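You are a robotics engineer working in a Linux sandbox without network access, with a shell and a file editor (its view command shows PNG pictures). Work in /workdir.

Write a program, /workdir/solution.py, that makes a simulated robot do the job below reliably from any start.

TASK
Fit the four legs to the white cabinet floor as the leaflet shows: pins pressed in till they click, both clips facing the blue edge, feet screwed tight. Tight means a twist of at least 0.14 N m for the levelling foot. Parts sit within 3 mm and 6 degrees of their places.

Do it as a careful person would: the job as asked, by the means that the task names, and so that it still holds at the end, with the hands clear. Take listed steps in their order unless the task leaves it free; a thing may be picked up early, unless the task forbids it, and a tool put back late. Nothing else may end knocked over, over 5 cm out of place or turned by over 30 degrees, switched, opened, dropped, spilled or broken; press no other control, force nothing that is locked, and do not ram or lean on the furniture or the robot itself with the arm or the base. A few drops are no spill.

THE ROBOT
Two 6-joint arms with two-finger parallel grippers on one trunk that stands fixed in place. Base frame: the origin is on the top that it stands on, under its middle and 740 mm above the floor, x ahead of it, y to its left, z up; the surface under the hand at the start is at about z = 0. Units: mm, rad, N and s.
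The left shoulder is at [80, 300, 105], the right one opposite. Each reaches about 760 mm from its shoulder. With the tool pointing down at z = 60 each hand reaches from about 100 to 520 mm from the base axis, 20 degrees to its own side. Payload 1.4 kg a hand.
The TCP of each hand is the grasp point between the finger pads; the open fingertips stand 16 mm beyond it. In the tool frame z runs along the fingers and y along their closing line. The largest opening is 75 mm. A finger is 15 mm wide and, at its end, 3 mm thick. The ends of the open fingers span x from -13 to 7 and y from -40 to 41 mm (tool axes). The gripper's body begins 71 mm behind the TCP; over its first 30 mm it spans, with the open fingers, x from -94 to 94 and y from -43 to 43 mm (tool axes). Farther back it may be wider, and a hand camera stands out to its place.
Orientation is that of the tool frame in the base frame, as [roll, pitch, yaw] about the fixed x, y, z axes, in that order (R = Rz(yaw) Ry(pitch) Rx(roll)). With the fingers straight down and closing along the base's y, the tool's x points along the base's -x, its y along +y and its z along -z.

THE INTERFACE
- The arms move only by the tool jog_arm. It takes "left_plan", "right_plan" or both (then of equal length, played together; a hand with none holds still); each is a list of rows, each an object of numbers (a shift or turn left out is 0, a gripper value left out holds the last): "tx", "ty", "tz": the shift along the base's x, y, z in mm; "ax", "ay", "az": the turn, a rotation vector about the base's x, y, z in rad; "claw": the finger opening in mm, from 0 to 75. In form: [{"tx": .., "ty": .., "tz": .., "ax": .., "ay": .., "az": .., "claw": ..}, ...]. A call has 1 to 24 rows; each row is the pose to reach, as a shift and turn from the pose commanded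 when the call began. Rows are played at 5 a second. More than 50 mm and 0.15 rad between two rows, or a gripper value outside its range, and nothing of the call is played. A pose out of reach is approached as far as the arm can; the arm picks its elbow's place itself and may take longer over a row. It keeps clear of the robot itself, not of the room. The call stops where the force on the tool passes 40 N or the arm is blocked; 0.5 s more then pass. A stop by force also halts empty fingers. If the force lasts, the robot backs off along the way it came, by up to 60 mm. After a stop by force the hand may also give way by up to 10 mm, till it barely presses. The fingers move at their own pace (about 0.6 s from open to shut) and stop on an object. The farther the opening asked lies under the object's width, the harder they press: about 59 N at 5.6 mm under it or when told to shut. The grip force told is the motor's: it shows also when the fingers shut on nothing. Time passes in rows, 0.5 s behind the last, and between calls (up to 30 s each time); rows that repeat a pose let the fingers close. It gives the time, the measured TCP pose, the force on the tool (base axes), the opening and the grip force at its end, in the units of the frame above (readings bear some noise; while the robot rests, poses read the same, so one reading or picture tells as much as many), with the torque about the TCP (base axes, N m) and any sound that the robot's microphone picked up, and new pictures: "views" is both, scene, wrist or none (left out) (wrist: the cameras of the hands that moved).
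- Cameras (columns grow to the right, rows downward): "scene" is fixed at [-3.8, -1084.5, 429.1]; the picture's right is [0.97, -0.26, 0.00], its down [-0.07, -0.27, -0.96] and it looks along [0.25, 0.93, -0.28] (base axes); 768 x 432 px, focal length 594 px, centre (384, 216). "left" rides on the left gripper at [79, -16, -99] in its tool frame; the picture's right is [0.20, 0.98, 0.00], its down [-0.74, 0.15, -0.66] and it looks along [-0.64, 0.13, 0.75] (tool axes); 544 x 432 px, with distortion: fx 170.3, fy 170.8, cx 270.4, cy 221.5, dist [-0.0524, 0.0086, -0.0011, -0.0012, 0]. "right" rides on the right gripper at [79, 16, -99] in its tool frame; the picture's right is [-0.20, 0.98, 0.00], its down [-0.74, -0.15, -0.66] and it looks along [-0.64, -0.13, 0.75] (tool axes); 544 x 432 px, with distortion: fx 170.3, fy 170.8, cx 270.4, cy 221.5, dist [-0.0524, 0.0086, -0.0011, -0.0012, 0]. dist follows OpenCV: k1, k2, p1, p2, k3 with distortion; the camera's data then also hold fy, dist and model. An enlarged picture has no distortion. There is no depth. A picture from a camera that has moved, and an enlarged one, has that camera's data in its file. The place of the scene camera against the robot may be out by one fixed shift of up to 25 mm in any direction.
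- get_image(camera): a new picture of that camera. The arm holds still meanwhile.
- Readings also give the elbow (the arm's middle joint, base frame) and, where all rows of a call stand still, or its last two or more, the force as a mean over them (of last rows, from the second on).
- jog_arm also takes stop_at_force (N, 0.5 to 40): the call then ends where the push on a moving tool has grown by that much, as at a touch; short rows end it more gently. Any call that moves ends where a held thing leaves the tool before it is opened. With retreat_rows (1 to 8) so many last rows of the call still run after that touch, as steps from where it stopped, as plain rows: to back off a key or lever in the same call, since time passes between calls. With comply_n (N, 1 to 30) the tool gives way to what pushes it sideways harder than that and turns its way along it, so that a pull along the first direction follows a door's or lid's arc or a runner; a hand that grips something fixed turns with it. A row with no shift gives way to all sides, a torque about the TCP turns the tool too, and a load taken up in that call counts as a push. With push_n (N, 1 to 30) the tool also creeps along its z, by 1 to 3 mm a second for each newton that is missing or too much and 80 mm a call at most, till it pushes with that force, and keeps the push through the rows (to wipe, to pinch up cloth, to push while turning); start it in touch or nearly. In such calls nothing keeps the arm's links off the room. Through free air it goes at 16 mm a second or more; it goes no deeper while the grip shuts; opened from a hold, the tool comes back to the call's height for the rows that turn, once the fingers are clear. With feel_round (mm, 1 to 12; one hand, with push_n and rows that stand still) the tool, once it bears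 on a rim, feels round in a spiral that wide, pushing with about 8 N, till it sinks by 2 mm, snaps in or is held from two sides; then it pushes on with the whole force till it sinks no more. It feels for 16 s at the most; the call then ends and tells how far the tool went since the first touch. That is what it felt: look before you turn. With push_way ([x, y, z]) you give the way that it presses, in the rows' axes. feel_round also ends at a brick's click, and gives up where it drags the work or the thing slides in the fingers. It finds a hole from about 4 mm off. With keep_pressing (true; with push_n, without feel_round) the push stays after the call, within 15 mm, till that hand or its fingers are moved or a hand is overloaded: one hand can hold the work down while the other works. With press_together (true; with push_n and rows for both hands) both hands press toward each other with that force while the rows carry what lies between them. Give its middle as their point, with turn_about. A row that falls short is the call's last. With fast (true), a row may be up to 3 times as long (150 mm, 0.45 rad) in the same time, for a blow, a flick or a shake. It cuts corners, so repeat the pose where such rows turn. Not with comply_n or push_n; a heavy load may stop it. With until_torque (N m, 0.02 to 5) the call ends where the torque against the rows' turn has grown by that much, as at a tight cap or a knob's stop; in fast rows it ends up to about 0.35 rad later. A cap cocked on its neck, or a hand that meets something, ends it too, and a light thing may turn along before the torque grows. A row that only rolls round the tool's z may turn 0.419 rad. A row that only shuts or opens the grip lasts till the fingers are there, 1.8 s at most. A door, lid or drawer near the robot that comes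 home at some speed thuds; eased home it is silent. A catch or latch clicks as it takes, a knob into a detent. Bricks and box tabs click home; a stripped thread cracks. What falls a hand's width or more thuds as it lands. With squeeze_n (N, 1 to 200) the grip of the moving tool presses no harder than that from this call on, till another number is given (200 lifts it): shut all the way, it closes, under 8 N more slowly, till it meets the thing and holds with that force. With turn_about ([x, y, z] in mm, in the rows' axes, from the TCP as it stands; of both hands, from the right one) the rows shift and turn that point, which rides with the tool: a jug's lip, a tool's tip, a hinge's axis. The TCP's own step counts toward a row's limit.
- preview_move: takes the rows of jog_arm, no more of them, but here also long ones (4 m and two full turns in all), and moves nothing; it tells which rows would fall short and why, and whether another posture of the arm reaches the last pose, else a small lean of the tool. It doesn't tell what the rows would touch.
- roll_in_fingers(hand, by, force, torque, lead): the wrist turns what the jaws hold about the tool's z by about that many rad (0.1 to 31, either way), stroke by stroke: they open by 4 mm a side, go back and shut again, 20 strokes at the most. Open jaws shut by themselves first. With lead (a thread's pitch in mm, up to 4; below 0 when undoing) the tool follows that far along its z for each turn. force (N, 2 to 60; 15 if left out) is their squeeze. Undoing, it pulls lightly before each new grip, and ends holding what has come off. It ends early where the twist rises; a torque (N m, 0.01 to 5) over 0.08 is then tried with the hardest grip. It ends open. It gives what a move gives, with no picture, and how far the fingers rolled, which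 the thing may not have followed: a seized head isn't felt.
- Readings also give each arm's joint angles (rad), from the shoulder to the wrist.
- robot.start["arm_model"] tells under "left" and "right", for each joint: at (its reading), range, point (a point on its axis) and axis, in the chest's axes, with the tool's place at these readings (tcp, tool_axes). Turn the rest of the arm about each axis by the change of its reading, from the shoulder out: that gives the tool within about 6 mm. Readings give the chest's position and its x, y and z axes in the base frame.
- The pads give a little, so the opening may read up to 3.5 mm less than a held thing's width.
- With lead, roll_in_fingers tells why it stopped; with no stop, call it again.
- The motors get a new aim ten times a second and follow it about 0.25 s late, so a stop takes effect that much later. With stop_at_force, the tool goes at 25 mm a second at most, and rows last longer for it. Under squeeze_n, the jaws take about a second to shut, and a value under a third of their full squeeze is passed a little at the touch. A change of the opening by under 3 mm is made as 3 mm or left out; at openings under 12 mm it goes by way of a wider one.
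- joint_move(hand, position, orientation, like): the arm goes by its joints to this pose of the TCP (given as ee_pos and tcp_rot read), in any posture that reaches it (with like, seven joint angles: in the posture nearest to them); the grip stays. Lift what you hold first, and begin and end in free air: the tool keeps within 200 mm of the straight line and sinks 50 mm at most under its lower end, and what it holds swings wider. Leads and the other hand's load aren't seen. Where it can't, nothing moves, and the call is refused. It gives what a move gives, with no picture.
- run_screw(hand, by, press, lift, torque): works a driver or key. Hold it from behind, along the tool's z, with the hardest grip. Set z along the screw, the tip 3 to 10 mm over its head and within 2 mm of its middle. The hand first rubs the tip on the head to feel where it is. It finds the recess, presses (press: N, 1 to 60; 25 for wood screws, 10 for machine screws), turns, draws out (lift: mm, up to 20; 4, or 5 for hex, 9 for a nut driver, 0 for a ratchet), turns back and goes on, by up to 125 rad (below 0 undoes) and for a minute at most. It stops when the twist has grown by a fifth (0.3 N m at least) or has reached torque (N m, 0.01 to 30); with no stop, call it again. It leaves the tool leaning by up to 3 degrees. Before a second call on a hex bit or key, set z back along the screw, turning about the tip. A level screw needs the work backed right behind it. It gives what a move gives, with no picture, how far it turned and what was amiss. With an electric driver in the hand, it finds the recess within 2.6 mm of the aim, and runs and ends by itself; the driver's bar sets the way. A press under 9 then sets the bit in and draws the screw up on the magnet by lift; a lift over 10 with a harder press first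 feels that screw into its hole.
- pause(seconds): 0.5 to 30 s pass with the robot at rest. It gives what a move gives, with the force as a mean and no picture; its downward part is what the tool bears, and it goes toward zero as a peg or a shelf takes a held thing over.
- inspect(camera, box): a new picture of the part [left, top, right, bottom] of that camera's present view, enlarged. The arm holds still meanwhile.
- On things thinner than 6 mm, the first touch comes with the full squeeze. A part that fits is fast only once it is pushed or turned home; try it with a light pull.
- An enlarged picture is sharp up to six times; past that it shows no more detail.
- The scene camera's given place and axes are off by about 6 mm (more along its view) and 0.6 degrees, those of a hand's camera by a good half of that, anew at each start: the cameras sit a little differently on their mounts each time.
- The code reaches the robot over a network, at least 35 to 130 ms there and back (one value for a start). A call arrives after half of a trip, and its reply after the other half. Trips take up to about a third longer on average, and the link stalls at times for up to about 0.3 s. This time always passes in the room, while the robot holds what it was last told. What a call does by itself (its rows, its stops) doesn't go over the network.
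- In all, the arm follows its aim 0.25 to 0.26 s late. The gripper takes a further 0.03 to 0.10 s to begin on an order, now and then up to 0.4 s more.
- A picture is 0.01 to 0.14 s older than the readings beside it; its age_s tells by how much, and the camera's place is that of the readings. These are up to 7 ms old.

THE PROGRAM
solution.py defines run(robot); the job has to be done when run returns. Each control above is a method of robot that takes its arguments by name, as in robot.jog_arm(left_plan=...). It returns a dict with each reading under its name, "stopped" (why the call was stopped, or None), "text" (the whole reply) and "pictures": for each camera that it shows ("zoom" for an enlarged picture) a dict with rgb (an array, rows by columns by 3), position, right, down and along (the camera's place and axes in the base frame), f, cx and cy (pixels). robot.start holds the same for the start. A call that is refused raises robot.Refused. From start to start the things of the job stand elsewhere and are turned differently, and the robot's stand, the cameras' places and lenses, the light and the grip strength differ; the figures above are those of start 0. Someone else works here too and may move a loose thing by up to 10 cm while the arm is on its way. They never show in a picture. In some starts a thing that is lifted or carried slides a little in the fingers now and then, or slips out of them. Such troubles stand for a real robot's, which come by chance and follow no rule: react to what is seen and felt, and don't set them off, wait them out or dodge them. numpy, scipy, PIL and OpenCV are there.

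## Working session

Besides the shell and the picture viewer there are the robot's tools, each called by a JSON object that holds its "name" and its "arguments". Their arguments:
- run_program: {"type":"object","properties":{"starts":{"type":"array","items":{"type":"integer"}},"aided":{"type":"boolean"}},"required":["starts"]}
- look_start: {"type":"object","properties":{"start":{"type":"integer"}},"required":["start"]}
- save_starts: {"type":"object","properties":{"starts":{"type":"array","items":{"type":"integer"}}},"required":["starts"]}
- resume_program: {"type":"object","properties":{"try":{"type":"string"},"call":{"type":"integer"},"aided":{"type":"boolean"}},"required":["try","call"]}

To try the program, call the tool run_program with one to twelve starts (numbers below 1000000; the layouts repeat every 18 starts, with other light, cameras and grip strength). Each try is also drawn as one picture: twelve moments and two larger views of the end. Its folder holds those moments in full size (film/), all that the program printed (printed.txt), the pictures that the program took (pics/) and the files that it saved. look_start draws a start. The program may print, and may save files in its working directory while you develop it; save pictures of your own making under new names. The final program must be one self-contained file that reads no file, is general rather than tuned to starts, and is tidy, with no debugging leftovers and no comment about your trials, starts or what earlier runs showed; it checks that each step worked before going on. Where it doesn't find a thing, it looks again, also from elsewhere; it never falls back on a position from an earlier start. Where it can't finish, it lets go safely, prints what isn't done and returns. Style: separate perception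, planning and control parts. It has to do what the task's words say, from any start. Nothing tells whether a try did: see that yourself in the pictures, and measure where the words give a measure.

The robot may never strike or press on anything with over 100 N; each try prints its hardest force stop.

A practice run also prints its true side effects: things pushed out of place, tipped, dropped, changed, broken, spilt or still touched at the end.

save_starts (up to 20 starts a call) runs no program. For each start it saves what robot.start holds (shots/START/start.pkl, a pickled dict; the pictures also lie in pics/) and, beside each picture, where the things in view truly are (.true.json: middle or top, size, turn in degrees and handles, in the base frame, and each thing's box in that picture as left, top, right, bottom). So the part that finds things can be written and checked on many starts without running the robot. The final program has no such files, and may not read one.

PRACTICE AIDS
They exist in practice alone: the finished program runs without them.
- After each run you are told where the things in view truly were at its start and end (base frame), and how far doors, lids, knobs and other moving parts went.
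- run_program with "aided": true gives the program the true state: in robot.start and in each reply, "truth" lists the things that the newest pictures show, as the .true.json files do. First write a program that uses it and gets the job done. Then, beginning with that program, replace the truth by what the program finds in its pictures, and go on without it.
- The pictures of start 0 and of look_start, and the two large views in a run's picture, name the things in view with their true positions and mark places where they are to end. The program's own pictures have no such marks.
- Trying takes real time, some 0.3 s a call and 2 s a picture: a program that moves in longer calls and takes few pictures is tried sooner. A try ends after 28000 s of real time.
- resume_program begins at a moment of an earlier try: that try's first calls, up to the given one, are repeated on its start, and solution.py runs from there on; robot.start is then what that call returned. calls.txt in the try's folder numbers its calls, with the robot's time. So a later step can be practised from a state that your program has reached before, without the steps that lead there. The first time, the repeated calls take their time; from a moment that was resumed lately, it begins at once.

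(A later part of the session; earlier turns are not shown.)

```bash
cd /workdir && cat src/50_planning.py src/dev.py tools.py ed.py sv.py
```

```text
# ======================================================================================
# Planning
# ======================================================================================

YAWS = np.radians(np.arange(0, 360, 10))
LEANS = np.radians([0, 10, 20, 30, 38])
OPENING = 18.0  # of the fingers beyond a part's width
HOVER = 13.0  # of a held part over the leg while both are looked at
CLIP_LEAD = np.radians(4)  # by which a clip is set ahead, as turning the foot drags it round a little
BACK_OFF = 35.0  # of the open hand along the tool, before and after a grip


def backed(hand, far):
    return shifted(hand, -far * hand[..., :3, 2])


def polar_pose(kinematics, azimuth, radius, height, lean, yaw=0.0):
    place = np.r_[kinematics.base + radius * np.array([np.cos(azimuth), np.sin(azimuth)]), height]
    return pose(hand_axes(azimuth + yaw, lean), place)


def lookout(kinematics, azimuth):
    """The joints of a folded arm that looks out over the table, well above all that stands on it."""
    return kinematics.solve(polar_pose(kinematics, azimuth, 190, 200, np.radians(20)))[0]


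def parked(kinematics):
    return lookout(kinematics, np.radians(40) * kinematics.sign)


class Space:
    """The room that one hand has, with its opening and what it holds, among the things of the scene."""

    def __init__(self, scene, kinematics, other, gap, held=None, but=None, but_leg=None):
        self.scene, self.kinematics = scene, kinematics
        self.cloud = hand_cloud(gap, kinematics.sign)
        if held is not None:
            points = carry(held.frame, np.vstack(held.kind.shape.hulls + [np.zeros(3)]))
            self.cloud = np.vstack([self.cloud, np.c_[points, np.zeros(len(points))]])
        posts = [(*part.place[:2], radius, part.place[2] + top) for part in scene.parts(but_leg) if part is not but
                 for radius, top in self._steps(part.kind)]
        posts += [(*place[:2], RACK_RADIUS, RACK_TOP) for place in scene.racks]
        posts += [(*base + (0, side), 45, 15) for base in scene.bases for side in (-70, 0, 70)]
        posts += [(*np.mean(scene.bases, 0) * [0.1, 1], 60, 600), (*other.base, 70, 600)]
        posts += [(*other.true_pose(parked(other))[:2, 3], 105, 600)]
        self.posts = np.array(posts, np.float32)

    @staticmethod
    def _steps(kind):
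        return [(radius, top) for radius, _, top in kind.shape.solids] + ([(36.5, 13)] if kind is CLIP else [])

    def distance(self, points):
        """From points to the nearest thing; all things count as solid down to the table."""
        scene, z = self.scene, points[..., 2]
        if scene.ground is None:
            out = z - scene.TALLEST
        else:
            depth = scene.ground.at(scene.ground.depth, points)
            out = np.minimum(z, np.maximum(-depth, z - np.clip(1.5 * depth, scene.TALLEST, 140)))
        if scene.board is not None:
            local = np.abs(carry(inverse(scene.board), points))
            out = np.minimum(out, np.maximum(local[..., :2].max(-1) - BOARD_HALF - 1, z - BOARD_TOP))
        if scene.leaflet is not None:
            local = carry(inverse(scene.leaflet), points)
            before = local @ unit(np.cross(LEAFLET.SLOPE, [0, 1, 0]))
            out = np.minimum(out, np.max([before, np.abs(local[..., 1]) - LEAFLET.HALF, z - LEAFLET.SLOPE[2]], 0))
        x, y, z = np.moveaxis(points, -1, 0).astype(np.float32)
        for px, py, radius, top in self.posts:
            if x.min() - 90 < px + radius and px - radius < x.max() + 90 and y.min() - 90 < py + radius \
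                    and py - radius < y.max() + 90:
                out = np.minimum(out, np.maximum(np.hypot(x - px, y - py) - radius, z - top))
        return out

    def clearance(self, q):
        """The least gap to things and to the robot's own body, for each row of joint readings."""
        links = self.kinematics.true_links(q)
        joints, hand = self.kinematics.joint_lines(links)[0], links[:, 5] @ self.kinematics.tool
        out = (self.distance(carry(hand, self.cloud[:, :3])) - self.cloud[:, 3]).min(1)
        forearm = np.stack([joints[:, 3], (joints[:, 2] + joints[:, 3]) / 2], 1)
        camera = carry(hand, np.array([[79, -21 * self.kinematics.sign, -128]]))
        bulk = carry(hand, np.array([[0, -35, 10], [0, 35, 10], [-60, -45, -60], [-60, 45, -60], [0, -45, -70],
                                     [0, 45, -70], [-44, 0, -150]]))
        foot, shoulder, elbow = joints[:, None, 0] * [1, 1, 0], joints[:, None, 1], joints[:, None, 2]
        return np.min([out, self.distance(forearm).min(1) - 45, gap_to_segment(camera, shoulder, elbow)[:, 0] - 68,
                       gap_to_segment(bulk, shoulder, elbow).min(1) - 56,
                       gap_to_segment(bulk, foot, foot + 43 * UP).min(1) - 90], 0)

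    def cost(self, stages, wanted, least):
        """For each column of poses to be taken in turn: how awkward it is (infinite if it can't be), and its joints."""
        q, room = self.kinematics.solve(np.array(stages))
        room = np.where(np.ptp(q, axis=0).max(-1) < 1, room.min(0), -1)
        out, able = np.full(len(room), np.inf), room > 0
        if able.any():
            clear = np.min([self.clearance(stage[able]) for stage in q], 0)
            out[able] = np.where(clear < least, np.inf, 6 * np.maximum(0, 1 - clear / wanted) ** 2
                                 + np.maximum(0, 1 - room[able] / 0.15) ** 2 + 0.05 * np.abs(q[0, able, 5]))
        return out, q

    def travel(self, a, b):
        """Roughly how far the hand goes between joint readings."""
        return length((a - b) * [330, 330, 280, 190, 190, 100])

    def route(self, start, goal):
        """Joint readings to pass from start to goal, with as much room as can be had; None if there is no way."""
        nodes = np.vstack([start, goal, self._raised(start), self._raised(goal), self._aloft(start, goal)])
        clear = self.clearance(nodes)
        span = self.travel(nodes[:, None], nodes) + 25
        worst = {}
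        for margin in (20, 12, 6):
            def short(q):
                allowed = [clear[i] - 1.5 + 0.25 * np.maximum(0, self.travel(q, nodes[i]) - 50) for i in (0, 1)]
                return (np.minimum(margin, np.min(allowed, 0)) - self.clearance(q)).max()

            usable = np.array([i < 2 or short(nodes[i:i + 1]) <= 0 for i in range(len(nodes))])
            graph = span * np.outer(usable, usable)
            for _ in range(150):
                before = dijkstra(graph, indices=1, return_predecessors=True)[1]
                if before[0] < 0:
                    break
                way = [0]
                while way[-1] != 1:
                    way.append(before[way[-1]])
                for a, b in zip(way, way[1:]):
                    if (a, b, margin) not in worst:
                        worst[a, b, margin] = short(np.linspace(nodes[a], nodes[b], int(span[a, b] / 8)))
                    if worst[a, b, margin] > 0:
                        graph[a, b] = graph[b, a] = 0
                        break
                else:
                    return nodes[way]
        return None

    def _raised(self, q):
        hand = self.kinematics.true_pose(q)
        poses = [backed(hand, far) for far in (25, 50, 90, 130)]
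        for rise, lean in itertools.product((25, 50, 80, 115), (0, 0.3)):
            poses.append(shifted(hand, UP * rise) @ pose(turn([0, -lean, 0])))
        joints, room = self.kinematics.solve(np.array(poses))
        return joints[(room > 0) & (np.abs(joints - q).max(1) < 1.2)]

    def _aloft(self, start, goal):
        poses = [polar_pose(self.kinematics, q[0], radius, height, 0.4, yaw) for q in (start, (start + goal) / 2, goal)
                 for radius, height in ((220, 200), (330, 170)) for yaw in (0.0, self._yaw(q))]
        joints, room = self.kinematics.solve(np.array(poses))
        return joints[room > 0]

    def _yaw(self, q):
        return wrapped(yaw_of(self.kinematics.true_pose(q) @ pose(TOOL_DOWN)) - q[0])

    def rows(self, way, pace):
        """A route cut into rows, which are shorter where things are near; the hand halts at the corners."""
        rows = []
        for a, b in zip(way, way[1:]):
            fine = np.linspace(a, b, int(self.travel(a, b) / 8) + 2)
            steps = self.travel(fine[0], fine[1]) / np.clip(1.2 * self.clearance(fine), 10, pace)
            spent = np.r_[0, np.cumsum(steps[1:])] + 1e-9 * np.arange(len(fine))
            marks = np.linspace(0, spent[-1], int(np.ceil(spent[-1])) + 1)[1:]
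            rows += list(a + np.interp(marks, spent, np.linspace(0, 1, len(fine)))[:, None] * (b - a)) + [b]
        return np.array(rows[:-1])


def viewpoint(space, point, height, near, yaws=YAWS[::2]):
    """The joints, near the given ones, that point the tool at a place from the given height."""
    grid = lattice(yaws, LEANS, (height, height + 25))
    hands = backed(pose(hand_axes(grid[:, 0], grid[:, 1]), point), ((grid[:, 2] - point[2]) / np.cos(grid[:, 1]))[:, None])
    cost, q = space.cost([hands], 30, 10)
    cost += 2 * grid[:, 1] + (grid[:, 2] - height) / 50 + space.travel(q[0], near) / 200
    return q[0, cost.argmin()] if np.isfinite(cost.min()) else None


def calibration_poses(space):
    """Joints for looking at the floor in varied postures."""
    kinematics = space.kinematics
    for x, y, z, yaw, lean in ((-30, 40, 140, 0, 10), (-40, 30, 120, 70, 0), (-40, 30, 120, -70, 0), (0, 0, 130, 0, 25),
                               (-60, 100, 125, 0, -5)):
        place = space.scene.board[:3, 3] + (x, y * kinematics.sign, z)
        azimuth = np.arctan2(*(place[:2] - kinematics.base)[::-1])
        cost, q = space.cost([pose(hand_axes(azimuth + np.radians(yaw), np.radians(lean) + LEANS), place)], 30, 12)
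        if np.isfinite(cost).any():
            yield q[0, np.isfinite(cost).argmax()]


def search_places(scene):
    """Places about the floor from which to look for parts."""
    return list(scene.board[:3, 3] + lattice((-30, 90, -150), (230, -230, 0), 0))


@dataclass(eq=False)
class Grasp:
    """A way to hold a kind of part. A clip's plate is then turned by quarters from the camera's side."""
    kind: Kind
    lean: float
    quarters: int = 0

    @property
    def width(self):
        return self.kind.width + (CLIP_FACE - CLIP.width / 2) * (self.quarters % 2)

    @property
    def gap(self):
        return self.width + OPENING

    @property
    def grip(self):
        """The part's pose in the tool frame."""
        axes = hand_axes(self.quarters * np.pi / 2, self.lean)
        lowest = 8 * np.cos(self.lean) + 7 * np.sin(self.lean)
        middle = [(self.kind.width - self.width) / 2, 0, max(self.kind.hold, lowest + 3.5)]
        return inverse(pose(axes, middle - axes @ PAD))


def grasps(kind):
    return [Grasp(kind, lean, quarters) for lean in LEANS for quarters in range(4 if kind is CLIP else 1)]


def hand_poses(kind, grip, frame):
    """The hand's poses that put a held part upright at a frame: any turn will do for round parts."""
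    return upright(frame[:3, 3], yaw_of(frame) + (np.zeros(1) if kind is CLIP else YAWS)) @ inverse(grip)


def plan_pick(space, grasp, frame):
    """The least awkward pose of the hand at a standing part, as (cost, pose)."""
    hands = hand_poses(grasp.kind, grasp.grip, frame)
    cost = space.cost([hands, backed(hands, BACK_OFF / 2), backed(hands, BACK_OFF), shifted(hands, 20 * UP)], 14, 2.5)[0]
    return cost.min(), hands[cost.argmin()]


def hover_pose(kind, grip, hand):
    """From the hand with the part home, the pose above it in which the camera sees the mouth past the part."""
    top = kind.host.seat + kind.host.shape.height if kind.host else BOARD_TOP
    hand = shifted(hand, UP * (top + HOVER - (hand @ grip)[..., 2, 3].mean()))
    eye = carry(hand, np.array([[79.0, 0, -99]]))[..., 0, :] - (hand @ grip)[..., :3, 3]
    aside, above = length(eye[..., :2]), eye[..., 2] + HOVER
    solids = [(CLIP_FACE, 0, 0)] if kind is CLIP else kind.shape.solids
    shadow = np.min([(aside * (low + HOVER) - radius * above) / np.maximum(above - low - HOVER, 1)
                     for radius, low, _ in solids], 0)
    return shifted(hand, -unit(eye * [1, 1, 0]) * np.maximum(0, 11 - shadow)[..., None])


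def plan_fit(space, kind, grip, hole):
    """The least awkward pose of the hand with the part home on a leg, as (cost, pose)."""
    hands = hand_poses(kind, grip, space.scene.on_leg(hole, THREAD_START if kind is FOOT else kind.seat))
    hover = hover_pose(kind, grip, hands)
    above = pose(hands[:, :3, :3], np.c_[hands[:, :2, 3], hover[:, 2, 3] + 6])
    cost = space.cost([hands, above, hover, backed(hands, BACK_OFF)], 14, 3)[0]
    return cost.min(), hands[cost.argmin()]


def plan_strokes(space, hole):
    """How to turn a foot: (cost, grip, first yaw, angle of a clockwise stroke)."""
    best = (np.inf, None, 0.0, 0.0)
    step, place = YAWS[1], space.scene.on_leg(hole, FOOT.seat)
    for grasp in grasps(FOOT):
        hands = hand_poses(FOOT, grasp.grip, upright(place[:3, 3]))
        cost, q = space.cost([hands, shifted(hands, UP * 11), backed(shifted(hands, UP * 11), 22)], 10, 6)
        joined = np.isfinite(cost) & np.isfinite(np.roll(cost, 1)) & (np.abs(q[0] - np.roll(q[0], 1, 0)).max(1) < 0.5)
        for first in range(len(YAWS)):
            count = np.argmin(np.r_[joined[first - np.arange(18)], False])
            if count >= 4:
                total = 12 / count + 4 * grasp.lean + cost[first - np.arange(count + 1)].mean()
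                best = min(best, (total, grasp.grip, YAWS[first], count * step), key=lambda plan: plan[0])
    return best


# ---------------------------------------------------------------- development add-on
import pickle, time, os, traceback, functools
np.set_printoptions(precision=1, suppress=True, linewidth=200, legacy='1.25')
class D: out=None; depth=0; n=0; calls=0; truth=[]; moves=[]; job=None; t=0; views=[]; T0=time.time(); tag=''
NM={'socket':'leg socket','pin':'locking pin','tube':'leg tube','clip':'toe kick clip','foot':'levelling foot'}
def say(*a): print(' '*D.depth+' '.join(map(str,a)),file=D.out,flush=True)
def brief(x):
    if isinstance(x,Kind): return x.name
    if isinstance(x,Part): return f'{x.kind.name}@{x.place}'
    if isinstance(x,Arm): return x.side
    if isinstance(x,Grasp): return f'lean{np.degrees(x.lean):.0f}q{x.quarters}'
    if isinstance(x,View): return 'view'
    if isinstance(x,(tuple,list)): return '('+' '.join(brief(y) for y in x[:5])+')'
    if isinstance(x,np.ndarray) and x.shape==(4,4): return f'{x[:3,3]}y{np.degrees(yaw_of(x if x[2,2]>0 else x@pose(TOOL_DOWN))):.0f}'
    if isinstance(x,np.ndarray) and x.size>6: return 'arr'
    return f'{x:.2f}' if isinstance(x,float) else str(x)
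def trace(cls,names):
    for name in names:
        def wrap(f,name=name):
            @functools.wraps(f)
            def g(self,*a,**k):
                say(f'{name} {" ".join(map(brief,a))} [c{D.calls} t{D.t:.0f} r{time.time()-D.T0:.0f}]');D.depth+=1
                try:
                    r=f(self,*a,**k)
                    if r is not None and not isinstance(r,View): say('->',brief(r))
                    return r
                except Setback as e:
                    if not hasattr(e,'told'): e.told=1;say('SETBACK',e)
                    raise
                finally: D.depth-=1
            return g
        if hasattr(cls,name): setattr(cls,name,wrap(getattr(cls,name)))
class Spy:
    def __init__(s,robot): s._r=robot;s.start=robot.start;s.Refused=robot.Refused
    def __getattr__(s,name):
        def call(**k):
            r=getattr(s._r,name)(**k);D.calls+=1;D.t=r.get('time_s',D.t);D.last=r
            if r.get('truth') and r.get('pictures'): D.truth=r['truth']
            if 'left_ee_pos' in r: D.reply=r
            return r
        return call
def overlay(view,items,label):
    im=(255*(view.image/255)**(1/1.6)).astype(np.uint8)[...,::-1].copy();im[view.hidden>0]=im[view.hidden>0]*[1,.8,.8]
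    for shape,frame,col in items:
        for u in view.outline(shape,frame)[1]: cv2.circle(im,tuple(int(round(v*16)) for v in u),12,col,-1,cv2.LINE_AA,4)
    cv2.putText(im,label,(3,18),0,.55,(0,255,255),2);cv2.imwrite(f'v{D.n:03d}.jpg',im,[1,85]);D.n+=1
def true_near(name,p):
    c=[x for x in D.truth if x['name']==NM.get(name,name)]
    if not c: return ''
    x=min(c,key=lambda x:length(np.array(x['centre'][:2])-p[:2]));return f"{name}:{x['centre'][:2]} z{x['foot_top_z']} t{x['tilt']} y{x['yaw']:.0f}".replace('.0','')
def to_true(p):
    b=[x for x in D.truth if x['name']=='cabinet floor']
    if not b or D.job.scene.board is None: return p
    B=upright([*b[0]['centre'][:2],0],np.radians(b[0]['yaw']+90));return carry(shifted(B,B[:3,0])@inverse(D.job.scene.board),p[None])[0]
_locate=locate
def locate(shape,view,prior,doubt,ways,tries=3):
    t=time.time();f=_locate(shape,view,prior,doubt,ways,tries);name=next((k.name for k in KINDS if k.shape is shape),'pin' if shape is PIN_HEAD else 'hole')
    say(f'v{D.n:03d} {name} sup {f.support:.2f} n {f.count:.0f} at {f.frame[:3,3]} d {difference(f.frame,prior)/[1,1,1,3.49,3.49,3.49]} {time.time()-t:.1f}s',true_near(name,to_true(f.frame[:3,3])))
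    D.views.append(dict(n=D.n,name=name,image=view.image.astype(np.uint8),hidden=np.packbits(view.hidden),cam=view.camera,hand=view.hand,focal=view.focal,centre=view.centre,prior=prior,doubt=doubt,ways=ways,frame=f.frame,support=f.support,truth=D.truth))
    overlay(view,[(shape,f.frame,(0,0,255))],f'{D.n} {name} {f.support:.2f} {f.count:.0f}');return f
_calibrate=calibrate
def calibrate(*a):
    r=_calibrate(*a);say('calibrate',len(a[1]),brief(r[0]),f'misfit {r[1]:.1f}');return r
_look=Arm.look
def look(s):
    v=_look(s);sc=D.job.scene
    say(f'v{D.n:03d} wide',brief(s.hand));D.views.append(dict(n=D.n,name='wide',image=v.image.astype(np.uint8),q=s.q,side=s.side,gap=s.gap,truth=D.truth))
    overlay(v,([(BOARD,sc.board,(0,0,255))] if sc.board is not None else [])+[(p.kind.shape,p.frame,(255,0,255)) for p in sc.parts() if v.ahead(p.place)],f'{D.n} wide');return v
Arm.look=look
_follow=Arm.follow
def follow(s,rows,push=0.0,**k):
    q0,lead0=s.q,s.lead;r=_follow(s,rows,push,**k);g=s.kinematics.true_pose(rows[-1]);F=np.array(D.reply[s.side+'_contact_force'])
    D.moves.append(dict(side=s.side,q0=q0,rows=rows,q=s.q,aim=s.aim,lead=s.lead,lead0=lead0,push=push,F=F,T=D.reply[s.side+'_wrist_torque'],held=s.held and s.held.kind.name,stop=r))
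    say(f'~{len(rows)} {brief(s.hand)} miss {difference(s.hand,g)/[1,1,1,3.49,3.49,3.49]} push {push} F {F} Tz {D.reply[s.side+"_wrist_torque"][2]} gap {s.gap}',f'load z {s.load[2,3]:.1f}' if s.held else '',D.reply.get('heard') or '',r or '');return r
Arm.follow=follow
_fingers=Arm.set_fingers
def set_fingers(s,gap):
    _fingers(s,gap);say(f'fingers {gap:.0f} -> {s.gap} {D.reply[s.side+"_finger_force"]}N',D.reply.get('heard') or '',D.reply['stopped'] or '')
Arm.set_fingers=set_fingers
_proposals=Scene.proposals
def proposals(s,views,kind):
    t=time.time();r=_proposals(s,views,kind);say('proposals',kind.name,' '.join(f'{a:.2f}@{f[0,3]:.0f},{f[1,3]:.0f}' for a,f in r),f'{time.time()-t:.1f}s');return r
Scene.proposals=proposals
def snapshot(job):
    robots=[a.robot for a in job.arms]
    for a in job.arms: a.robot=None
    import sys,types
    class P(pickle.Pickler):
        def persistent_id(s,o):
            if isinstance(o,Kind): return 'kind:'+o.name
            if isinstance(o,type) and globals().get(o.__name__) is o and o.__module__==Job.__module__: return 'class:'+o.__name__
    views=job.views;job.views=[copy.copy(v) for v in views]
    for v in job.views: v.image=v.image.astype(np.uint8)
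    with open(f'job{D.calls:04d}.pkl','wb') as f: P(f).dump(job)
    job.views=views
    for a,r in zip(job.arms,robots): a.robot=r
def restore(path,robot):
    class U(pickle.Unpickler):
        def persistent_load(s,i):
            a,b=i.split(':');return globals()[b] if a=='class' else next(k for k in KINDS if k.name==b)
    job=U(open(path,'rb')).load()
    for a in job.arms: a.robot=robot
    for v in job.views: v.image=v.image.astype(np.float32)
    return job
_next=Job.next_step
def next_step(s):
    if SNAP and not s.arm.held: snapshot(s)
    return _next(s)
Job.next_step=next_step
trace(Job,[n for n in vars(Job) if callable(getattr(Job,n)) and n not in ('__init__','space','go','go_to','use','look','over','height','check_grip','measure','work')])
_init=Job.__init__
def init(s,robot):
    if RESUME:
        s.__dict__.update(restore(RESUME,robot).__dict__);Job.survey=lambda s:None;D.calls=int(RESUME[-8:-4])
    else: _init(s,robot)
    D.job=s
Job.__init__=init
_run=run
def run(robot):
    D.out=open('out.txt','w');D.truth=robot.start.get('truth',[]);D.T0=time.time();D.calls=D.n=D.depth=0;D.moves=[];D.views=[]
    try: _run(Spy(robot))
    except Exception:
        say(traceback.format_exc());print(traceback.format_exc()[-600:])
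    finally:
        say('END',D.calls,D.t,time.time()-D.T0);pickle.dump(D.moves,open('moves.pkl','wb'));pickle.dump(D.views,open('views.pkl','wb'))
import pickle,sys,time,glob,json
exec(compile(''.join(open(f).read() for f in sorted(glob.glob('/workdir/src/[1-9]*.py'))),'/workdir/all.py','exec'));open('/workdir/all.py','w').write(''.join(open(f).read() for f in sorted(glob.glob('/workdir/src/[1-9]*.py'))))
from mont import mont
np.set_printoptions(precision=2,suppress=True,linewidth=190,legacy='1.25')
NM={'socket':'leg socket','pin':'locking pin','tube':'leg tube','clip':'toe kick clip','foot':'levelling foot'}
def draw(view,items,label='',gain=1.6,up=1):
    im=(255*(view.image/255)**(1/gain)).astype(np.uint8)[...,::-1].copy()
    im[view.hidden>0]=im[view.hidden>0]*[1,.85,.85]
    im=cv2.resize(im,None,fx=up,fy=up,interpolation=cv2.INTER_CUBIC)
    for shape,frame,col in items:
        for u in view.outline(shape,frame)[1]: cv2.circle(im,tuple(int(round(v*16)) for v in (u+.5)*up-.5),14,col,-1,cv2.LINE_AA,4)
    cv2.putText(im,label,(3,20),0,.6,(0,255,255),2);return im
def load(run): return [d for d in pickle.load(open(f'/workdir/runs/{run}/log.pkl','rb')) if isinstance(d,dict)]
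def start_of(n): return pickle.load(open(f'/workdir/shots/{n%18}/start.pkl','rb'))
def stored(run):
    f=open(glob.glob(f'/workdir/runs/{run}*')[0]+'/views.pkl','rb');out=[]
    while True:
        try: x=pickle.load(f)
        except EOFError: return out
        out+=x if isinstance(x,list) else [x]
def zoomview(d):
    v=View.__new__(View);v.image=d['image'].astype(np.float32);v.size=np.array(v.image.shape[1::-1]);v.focal=d['focal'];v.centre=d['centre'];v.lens=np.zeros(5)
    v.hidden=np.unpackbits(d['hidden'])[:v.size.prod()].reshape(v.image.shape[:2]);v.camera=d['cam'];v.hand=d['hand'];return v
def restore(path):
    class U(pickle.Unpickler):
        def persistent_load(s,i):
            a,b=i.split(':');return globals()[b] if a=='class' else next(k for k in KINDS if k.name==b)
    job=U(open(path,'rb')).load()
    for v in job.views: v.image=v.image.astype(np.float32)
    return job
import glob
def sub(n,a,b,cnt=1):
    f=glob.glob(f'/workdir/src/{n}*.py')[0];s=open(f).read();assert a in s,(f,a);assert cnt!=1 or s.count(a)==1,('many',a);open(f,'w').write(s.replace(a,b))
def method(n,name,new):
    """replace a def (any indent) by new text"""
    import re
    f=glob.glob(f'/workdir/src/{n}*.py')[0];L=open(f).read().split('\n')
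    i=[k for k,l in enumerate(L) if re.match(rf'\s*def {name}\(',l)];assert len(i)==1,(name,i);i=i[0];ind=len(L[i])-len(L[i].lstrip());j=i+1
    while j<len(L) and (not L[j].strip() or len(L[j])-len(L[j].lstrip())>ind): j+=1
    while not L[j-1].strip(): j-=1
    L[i:j]=new.strip('\n').split('\n') if new else [];open(f,'w').write('\n'.join(L))
import sys,glob
from mont import mont
run=glob.glob(f'/workdir/runs/{sys.argv[1]}*')[0];ns=[]
for a in sys.argv[2].split(','):
    ns+=list(range(int(a.split('-')[0]),int(a.split('-')[-1])+1))
import os
mont([f for f in [f'{run}/v{n:03d}.jpg' for n in ns] if os.path.exists(f)],'/workdir/pics/a.png',int(sys.argv[3]) if len(sys.argv)>3 else 3,float(sys.argv[4]) if len(sys.argv)>4 else .8,label=False)
```

```bash
cd /workdir && ls runs | tail -30; ls runs/025_start10 | grep -v '^v[0-9]' ; wc runs/025_start10/out.txt; sed -n 1,140p runs/025_start10/out.txt | cut -c1-210
```

```text
002_start2
003_start12
004_start13
005_start12
006_start13
006_start16
006_start5
006_start9
007_start13
008_start10
009_start10
010_start10
011_start10
012_start10
012_start28
013_start10
014_start10
015_start10
016_start10
017_start10
018_start10
019_start10
020_start12
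020_start16
020_start17
021_start10
022_start10
023_start10
024_start10
025_start10
calls.txt
film
film.png
job0097.pkl
job0120.pkl
job0143.pkl
job0163.pkl
job0189.pkl
job0213.pkl
job0231.pkl
job0255.pkl
job0282.pkl
job0305.pkl
job0331.pkl
job0358.pkl
job0381.pkl
job0402.pkl
job0501.pkl
job0608.pkl
job0702.pkl
job0800.pkl
moves.pkl
out.txt
pics
printed.txt
solution.py
views.pkl
  975 15918 82519 runs/025_start10/out.txt
next_step  [c85 t0 r0]
 fit 2 [c85 t0 r0]
  enter 2 [c85 t0 r0]
   ~1 [407.6 285.1  68.3]y-6 miss [ 1.2  0.2 -0.  -0.3 -0.   0.2] push 0.0 F [-1.5  0.8 -1. ] Tz 0.0 gap 42.2 load z 31.0  
   line_up 2 [c86 t112 r2]
    v000 socket sup 0.70 n 382 at [406.4 284.6  31.1] d [-0.  0.  0.  0.  0. -0.] 0.2s socket:[423, 284] z[31, 66] t0 y-172
    v001 hole sup 0.70 n 63 at [375.  287.9   2. ] d [-1.2  0.   2.   0.1 -0.1  0. ] 0.1s 
    -> [375.  287.8   2. ]y4
   ~4 [374.5 289.1  67.2]y-6 miss [-1.3  0.9 -1.1  0.3  0.5 -0.2] push 0.0 F [ 1.2 -0.5  0.5] Tz 0.04 gap 42.2 load z 30.0  
   ~1 [375.2 288.3  59.2]y-6 miss [-0.6  0.1 -1.1 -0.3 -0.  -0.1] push 0.0 F [0.3 0.1 0.6] Tz 0.03 gap 42.2 load z 21.9  
   ~1 [376.1 287.6  60.7]y-6 miss [ 0.3 -0.6  0.4  0.1  0.   0.1] push 0.0 F [-1.3  0.6 -0.5] Tz -0.01 gap 42.2 load z 23.5  
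   ~5 [376.5 288.4  47.3]y-6 miss [ 0.6  0.2 -0.  -0.  -0.2 -0.2] push 0 F [ 0.2 -0.5  0.9] Tz -0.02 gap 42.2 load z 10.0  
   -> [375.  287.8   2. ]y4
  slide_home [375.  287.8   2. ]y4 7 [c91 t117 r13]
   ~1 [376.5 287.3  46.2]y-6 miss [ 0.7 -0.9 -0.1  0.1 -0.1 -0. ] push 0.0 F [ 0.7 -0.8 -0.4] Tz -0.02 gap 42.2 load z 8.9  
   ~2 [377.  288.   43.3]y-6 miss [ 1.2 -0.2 -2.9  0.   0.1 -0. ] push 8 F [ 0.9 -0.1  4.5] Tz -0.01 gap 42.2 load z 6.1  
  let_go 15 35.00 [c93 t119 r17]
   ~2 [376.4 288.2  44.4]y-6 miss [-0.3  0.2  1.  -0.  -0.1  0. ] push 0.0 F [ 1.  -0.1  0.5] Tz 0.0 gap 42.2 load z 7.2  
   fingers 57 -> 57.1 0.1N  
   ~5 [374.8 287.5  80.2]y-6 miss [-0.4 -0.7  0.9 -0.1  0.  -0.2] push 0.0 F [-0.9 -0.7  0.1] Tz 0.0 gap 57.1   
  seen_on_leg socket 2 [375.  287.8   2. ]y4 7 [c96 t123 r22]
   v002 socket sup 0.68 n 449 at [374.9 287.6   7. ] d [-0.1 -0.3 -1.9 -0.   0.2  0. ] 0.2s socket:[392, 287] z[7, 42] t0 y-172
   -> [-0.1 -0.3  5.1]y0
 -> True
next_step  [c97 t123 r22]
 take_stock  [c97 t123 r22]
 choose socket 3 [c97 t123 r22]
  -> (left socket@[ 84.2 459.3  -0.3] lean0q0)
 pick left socket@[ 84.2 459.3  -0.3] lean0q0 [c97 t123 r23]
  look_down_on [ 84.2 459.3  -0.3] [-1.4 -0.2  2.4  0.9  1.6  0.1] [c97 t123 r23]
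   ~14 [ 83.6 457.8 125. ]y80 miss [-0.5 -1.2 -0.  -0.1  0.2 -0.1] push 0.0 F [ 0.  -0.4 -0.5] Tz 0.01 gap 57.1   
   v003 wide [ 83.6 457.8 125. ]y80
  check_surroundings view [c99 t128 r29]
  ~3 [ 85.1 458.6  70.8]y90 miss [ 1.  -0.4  0.  -0.5 -0.1  0.3] push 0.0 F [ 0.7  0.5 -0.1] Tz 0.01 gap 60.9   
  v004 socket sup 0.66 n 438 at [ 83.8 459.1   0.6] d [-0.4 -0.2  0.9  0.1  0.1 -0. ] 0.2s socket:[100, 457] z[0, 35] t0 y-73
  ~4 [ 83.2 459.2  37.2]y90 miss [-0.5  0.4  0.5  0.1  0.2  0.1] push 0.0 F [-0.3 -1.1  0.4] Tz 0.05 gap 60.9   
  fingers 0 -> 42.2 56.2N  
  ~4 [ 84.8 458.6  59.9]y90 miss [ 1.  -0.1  1.3  0.6 -0.1 -0. ] push 0.0 F [-0.3 -0.8 -0.6] Tz -0.01 gap 42.2 load z 23.4  
 fit 3 [c104 t134 r39]
  enter 3 [c104 t134 r39]
   ~25 [388.6 468.8  67.5]y24 miss [-1.5 -0.6 -0.1  0.  -0.1  0.1] push 0.0 F [-0.6 -0.4  0.2] Tz 0.0 gap 42.2 load z 31.0  
   line_up 3 [c106 t141 r52]
    v005 socket sup 0.66 n 355 at [389.4 468.9  30.8] d [ 0.9  0.1 -0.1  0.4 -0.3 -0. ] 0.1s socket:[405, 468] z[31, 67] t0 y-139
    v006 hole sup 0.68 n 50 at [363.5 457.4   1.8] d [-0.2  0.   1.8  0.3  0.1 -0. ] 0.1s 
    -> [363.6 457.3   1.8]y4
   ~3 [361.2 457.1  66.6]y24 miss [-1.4 -0.1 -1.  -0.   0.  -0.1] push 0.0 F [ 1.2  0.6 -0.4] Tz 0.0 gap 42.2 load z 29.9  
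   ~1 [362.6 456.2  58.4]y24 miss [-0.  -1.1 -1.1 -0.1  0.   0. ] push 0.0 F [-2.1 -0.4 -0.6] Tz -0.01 gap 42.2 load z 21.7  
   ~1 [362.6 458.8  59.2]y24 miss [ 0.   1.6 -0.3  0.2  0.2 -0. ] push 0.0 F [-0.7 -1.1  0.1] Tz -0.01 gap 42.2 load z 22.5  
   ~1 [364.6 456.3  59.6]y24 miss [ 1.9 -1.   0.  -0.2 -0.2 -0.2] push 0.0 F [4.2 3.6 0.5] Tz -0.02 gap 42.2 load z 22.8  
   ~1 [361.3 457.2  59.9]y24 miss [-1.3 -0.1  0.4  0.3  0.1 -0. ] push 0.0 F [-4.7 -2.5 -2.2] Tz -0.04 gap 42.2 load z 23.2  
   ~1 [361.8 457.8  60.4]y25 miss [-0.8  0.5  0.9 -0.1 -0.1  0.2] push 0.0 F [-0.2 -1.1 -0.5] Tz 0.02 gap 42.2 load z 23.7  
   ~5 [363.2 457.   47. ]y24 miss [ 0.6 -0.3  0.5 -0.1 -0.  -0.2] push 0 F [-0.1  0.8 -0.6] Tz -0.02 gap 42.2 load z 10.3  
   -> [363.6 457.3   1.8]y4
  slide_home [363.6 457.3   1.8]y4 7 [c114 t149 r68]
   ~1 [362.7 458.   46.1]y24 miss [ 0.   0.7  0.6 -0.2  0.1  0.1] push 0.0 F [-1.  -0.6 -0.4] Tz 0.04 gap 42.2 load z 9.4  
   ~2 [363.6 458.8  42.4]y25 miss [ 1.   1.6 -3.2 -0.   0.   0.1] push 8 F [1.3 1.8 9.6] Tz 0.03 gap 42.2 load z 5.6  
  let_go 15 35.00 [c116 t151 r73]
   ~2 [363.  458.1  43.8]y25 miss [-0.4 -0.6  1.4 -0.   0.1 -0. ] push 0.0 F [-1.5 -1.3 -0.5] Tz 0.0 gap 42.2 load z 7.1  
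   fingers 57 -> 57.1 0.1N  
   ~5 [363.7 457.9  79.2]y24 miss [ 0.7 -0.1  0.7 -0.   0.2 -0.1] push 0.0 F [-0.1  1.1  0. ] Tz -0.02 gap 57.1   
  seen_on_leg socket 3 [363.6 457.3   1.8]y4 7 [c119 t155 r81]
   v007 socket sup 0.67 n 445 at [363.5 457.3   7.5] d [-0.   0.  -1.3 -0.   0.2 -0. ] 0.2s socket:[380, 456] z[7, 42] t0 y-139
   -> [-0.   0.   5.7]y-0
 -> True
next_step  [c120 t155 r82]
 take_stock  [c120 t155 r82]
 choose socket 0 [c120 t155 r82]
  -> (left socket@[190.2 566.8  -0. ] lean0q0)
 pick left socket@[190.2 566.8  -0. ] lean0q0 [c120 t155 r82]
  look_down_on [190.2 566.8  -0. ] [-1.1  0.3  1.8  1.   1.6  0.1] [c120 t155 r82]
   ~10 [189.7 568.4 125.3]y60 miss [-0.3  1.9  0.2  0.  -0.  -0.3] push 0.0 F [1.3 0.2 1.1] Tz 0.0 gap 57.1   
   v008 wide [189.7 568.4 125.3]y60
  check_surroundings view [c122 t158 r88]
  ~2 [190.7 566.6  70.8]y70 miss [ 0.7  0.1 -0.3  0.2  0.1  0.2] push 0.0 F [0.5 0.4 0.7] Tz 0.0 gap 60.9   
  v009 socket sup 0.65 n 430 at [188.4 567.7   0.4] d [-1.8  0.9  0.4  0.2  0.2 -0. ] 0.3s socket:[205, 565] z[0, 35] t0 y-105
  ~4 [188.7 565.8  36.6]y70 miss [ 0.5 -1.6  0.1 -0.2 -0.1  0.2] push 0.0 F [ 0.7  0.6 -0.3] Tz 0.02 gap 60.9   
  ~1 [188.2 568.9  36.7]y70 miss [-0.1  1.5  0.3 -0.1  0.   0.2] push 0.0 F [-1.2 -0.8 -0.3] Tz 0.02 gap 60.9   
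  ~1 [188.8 568.4  36.2]y70 miss [ 0.6  1.  -0.2  0.1 -0.1 -0.2] push 0.0 F [ 1.2  1.2 -0.3] Tz -0.02 gap 60.9   
  fingers 0 -> 41.5 55.8N  
  ~4 [188.2 567.3  58. ]y70 miss [ 0.  -0.1 -0.4 -0.   0.1 -0.1] push 0.0 F [-0.9 -0.4 -1.2] Tz 0.0 gap 41.5 load z 22.1  
 fit 0 [c129 t167 r103]
  enter 0 [c129 t167 r103]
   ~22 [235.5 275.8  67.8]y4 miss [-0.9 -1.7  0.9 -0.6 -0.   0.3] push 0.0 F [1.2 0.6 0.9] Tz -0.07 gap 41.5 load z 31.9  
   line_up 0 [c131 t173 r116]
    v010 socket sup 0.69 n 367 at [235.3 275.2  32.2] d [ 0.7 -0.1  0.3  0.5 -0.2  0. ] 0.2s socket:[251, 275] z[32, 67] t0 y-170
    v011 hole sup 0.59 n 46 at [206.  274.3   2.5] d [-0.7 -1.   2.5  0.2 -0.1  0. ] 0.1s 
    -> [206.  274.3   2.5]y4
   ~3 [205.4 275.4  67. ]y4 miss [-0.5  0.6 -0.9  0.3 -0.1  0.1] push 0.0 F [-2.2 -0.2 -1.3] Tz 0.05 gap 41.5 load z 31.3  
   ~1 [206.1 273.9  58.6]y4 miss [ 0.3 -0.9 -0.5  0.1  0.2 -0.2] push 0.0 F [2.7 0.1 1.3] Tz -0.03 gap 41.5 load z 23.0  
   ~1 [205.5 274.9  59.8]y4 miss [-0.4  0.1  0.6 -0.3  0.1 -0.1] push 0.0 F [ 0.6 -0.4  0.6] Tz 0.07 gap 41.5 load z 24.2  
   ~1 [206.1 274.7  59.6]y4 miss [ 0.2 -0.1  0.5  0.3 -0.2  0.2] push 0.0 F [-0.5 -0.1  0.1] Tz -0.01 gap 41.5 load z 24.0  
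   ~5 [206.1 275.5  46.4]y4 miss [ 0.3  0.7  0.2 -0.1  0.  -0.3] push 0 F [ 0.9 -0.3  0.3] Tz 0.02 gap 41.5 load z 10.8  
   -> [206.  274.3   2.5]y4
  slide_home [206.  274.3   2.5]y4 7 [c137 t179 r133]
   ~1 [206.1 274.7  44.8]y4 miss [ 0.3 -0.1 -0.4  0.3 -0.1 -0.1] push 0.0 F [-0.3  0.9  0.5] Tz 0.01 gap 41.5 load z 9.2  
   ~2 [207.2 276.1  42.6]y4 miss [ 1.4  1.3 -2.6  0.1  0.1 -0.4] push 8 F [-0.8 -0.3  2.7] Tz 0.01 gap 41.5 load z 7.0  
  let_go 15 35.00 [c139 t181 r139]
   ~2 [206.5 276.4  42.9]y4 miss [-0.4  0.3  0.3 -0.   0.   0. ] push 0.0 F [-0.5 -0.8  0.3] Tz 0.04 gap 41.5 load z 7.3  
   fingers 56 -> 56.4 0.1N  
   ~5 [208.2 276.6  79.4]y4 miss [ 1.7  0.1  1.5 -0.2 -0.4  0. ] push 0.0 F [-0.6 -1.  -1.2] Tz 0.03 gap 56.4   
  seen_on_leg socket 0 [206.  274.3   2.5]y4 7 [c142 t185 r146]
   v012 socket sup 0.71 n 470 at [206.2 275.9   7.1] d [ 0.2  1.7 -2.4 -0.2  0.1  0. ] 0.2s socket:[223, 275] z[7, 42] t0 y-171
   -> [0.3 1.6 4.6]y0
 -> True
next_step  [c143 t185 r147]
 take_stock  [c143 t185 r147]
 choose socket 1 [c143 t185 r147]
  -> (left socket@[267.7 558.    0.2] lean0q0)
 pick left socket@[267.7 558.    0.2] lean0q0 [c143 t185 r147]
  look_down_on [267.7 558.    0.2] [-0.9  0.4  1.7  1.   1.6  0.5] [c143 t185 r147]
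   ~13 [265.2 559.9 125.3]y100 miss [-2.3  2.2  0.2  0.3  0.   0.1] push 0.0 F [2.2 0.2 1.2] Tz 0.05 gap 56.4   
   v013 wide [265.2 559.9 125.3]y100
  check_surroundings view [c146 t192 r154]
  ~2 [269.2 555.7  70.8]y80 miss [ 1.7 -2.  -0.4 -0.5  0.2 -0.4] push 0.0 F [-2.2 -2.  -0.8] Tz -0.06 gap 61.5   
  v014 socket sup 0.65 n 429 at [267.  558.4  -0.2] d [-0.7  0.4 -0.4  0.1  0.3 -0. ] 0.2s socket:[283, 557] z[0, 35] t0 y-81
  ~4 [266.5 559.3  35.3]y80 miss [-0.3  1.2 -0.5 -0.   0.3 -0.1] push 0.0 F [-0.3 -0.4  0.1] Tz -0.04 gap 61.5   
  ~1 [267.3 557.9  35. ]y80 miss [ 0.5 -0.2 -0.8 -0.2  0.   0.1] push 0.0 F [1.3 2.2 0.7] Tz -0.03 gap 61.5   
  fingers 0 -> 41.8 55.7N  
  ~4 [267.1 557.5  56.6]y80 miss [ 0.4 -0.6 -1.3  0.1  0.  -0.1] push 0.0 F [ 0.2  0.  -0.9] Tz 0.03 gap 41.8 load z 21.3  
 fit 1 [c152 t199 r166]
  enter 1 [c152 t199 r166]
   ~11 [211.5 463.3  66.9]y44 miss [-3.  -1.4  0.6 -0.2  0.2 -0. ] push 0.0 F [ 0.5  1.2 -0.3] Tz 0.0 gap 41.8 load z 31.7  
   line_up 1 [c153 t203 r174]
    v015 socket sup 0.68 n 358 at [212.4 463.8  32.2] d [ 0.8  0.3  0.5  0.1  0.1 -0. ] 0.2s socket:[228, 463] z[32, 67] t0 y-117
    v016 hole sup 0.53 n 39 at [194.4 443.9   1.1] d [ 0.2 -0.9  1.1  0.1 -0.   0. ] 0.1s 
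    -> [194.4 443.9   1.1]y4
   ~3 [193.1 443.   67.2]y44 miss [ 0.1 -0.1  0.3 -0.3 -0.1 -0.1] push 0.0 F [ 0.1  1.5 -0.5] Tz 0.0 gap 41.8 load z 32.6  
   ~2 [193.7 443.9  57.5]y44 miss [ 0.7  0.7  0.6 -0.1  0.2  0.1] push 0.0 F [0.3 0.3 1. ] Tz -0.05 gap 41.8 load z 22.8  
   ~5 [193.1 444.4  43.5]y44 miss [ 0.1  1.3 -0.4  0.1 -0.1  0. ] push 0 F [0.3 1.1 2. ] Tz 0.0 gap 41.8 load z 8.8  
   -> [194.4 443.9   1.1]y4
  slide_home [194.4 443.9   1.1]y4 7 [c157 t208 r186]
   ~1 [193.9 443.9  42.9]y44 miss [ 0.9  0.8  0.   0.1 -0.3  0. ] push 0.0 F [0.1 0.  0.7] Tz 0.0 gap 41.8 load z 8.2  
   ~2 [193.9 444.1  41.3]y44 miss [ 0.9  1.  -1.6  0.4 -0.2  0. ] push 8 F [1.3 2.1 7.7] Tz -0.02 gap 41.8 load z 6.6  
  let_go 15 35.00 [c159 t210 r191]
   ~2 [193.8 443.8  41.7]y45 miss [ 0.  -0.1  0.4 -0.   0.   0.1] push 0.0 F [ 0.9  0.7 -0.4] Tz -0.02 gap 41.8 load z 7.0  
   fingers 57 -> 56.8 0.1N  
   ~5 [193.3 443.8  76. ]y45 miss [ 0.6  1.1  0.2  0.4 -0.2  0.1] push 0.0 F [-0.5 -0.4 -1.1] Tz -0.02 gap 56.8   
  seen_on_leg socket 1 [194.4 443.9   1.1]y4 7 [c162 t214 r199]
   v017 socket sup 0.67 n 445 at [194.4 444.6   6.9] d [ 0.   0.7 -1.2  0.   0.1 -0. ] 0.2s socket:[211, 443] z[7, 42] t0 y-117
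   -> [0.1 0.7 5.8]y-0
```

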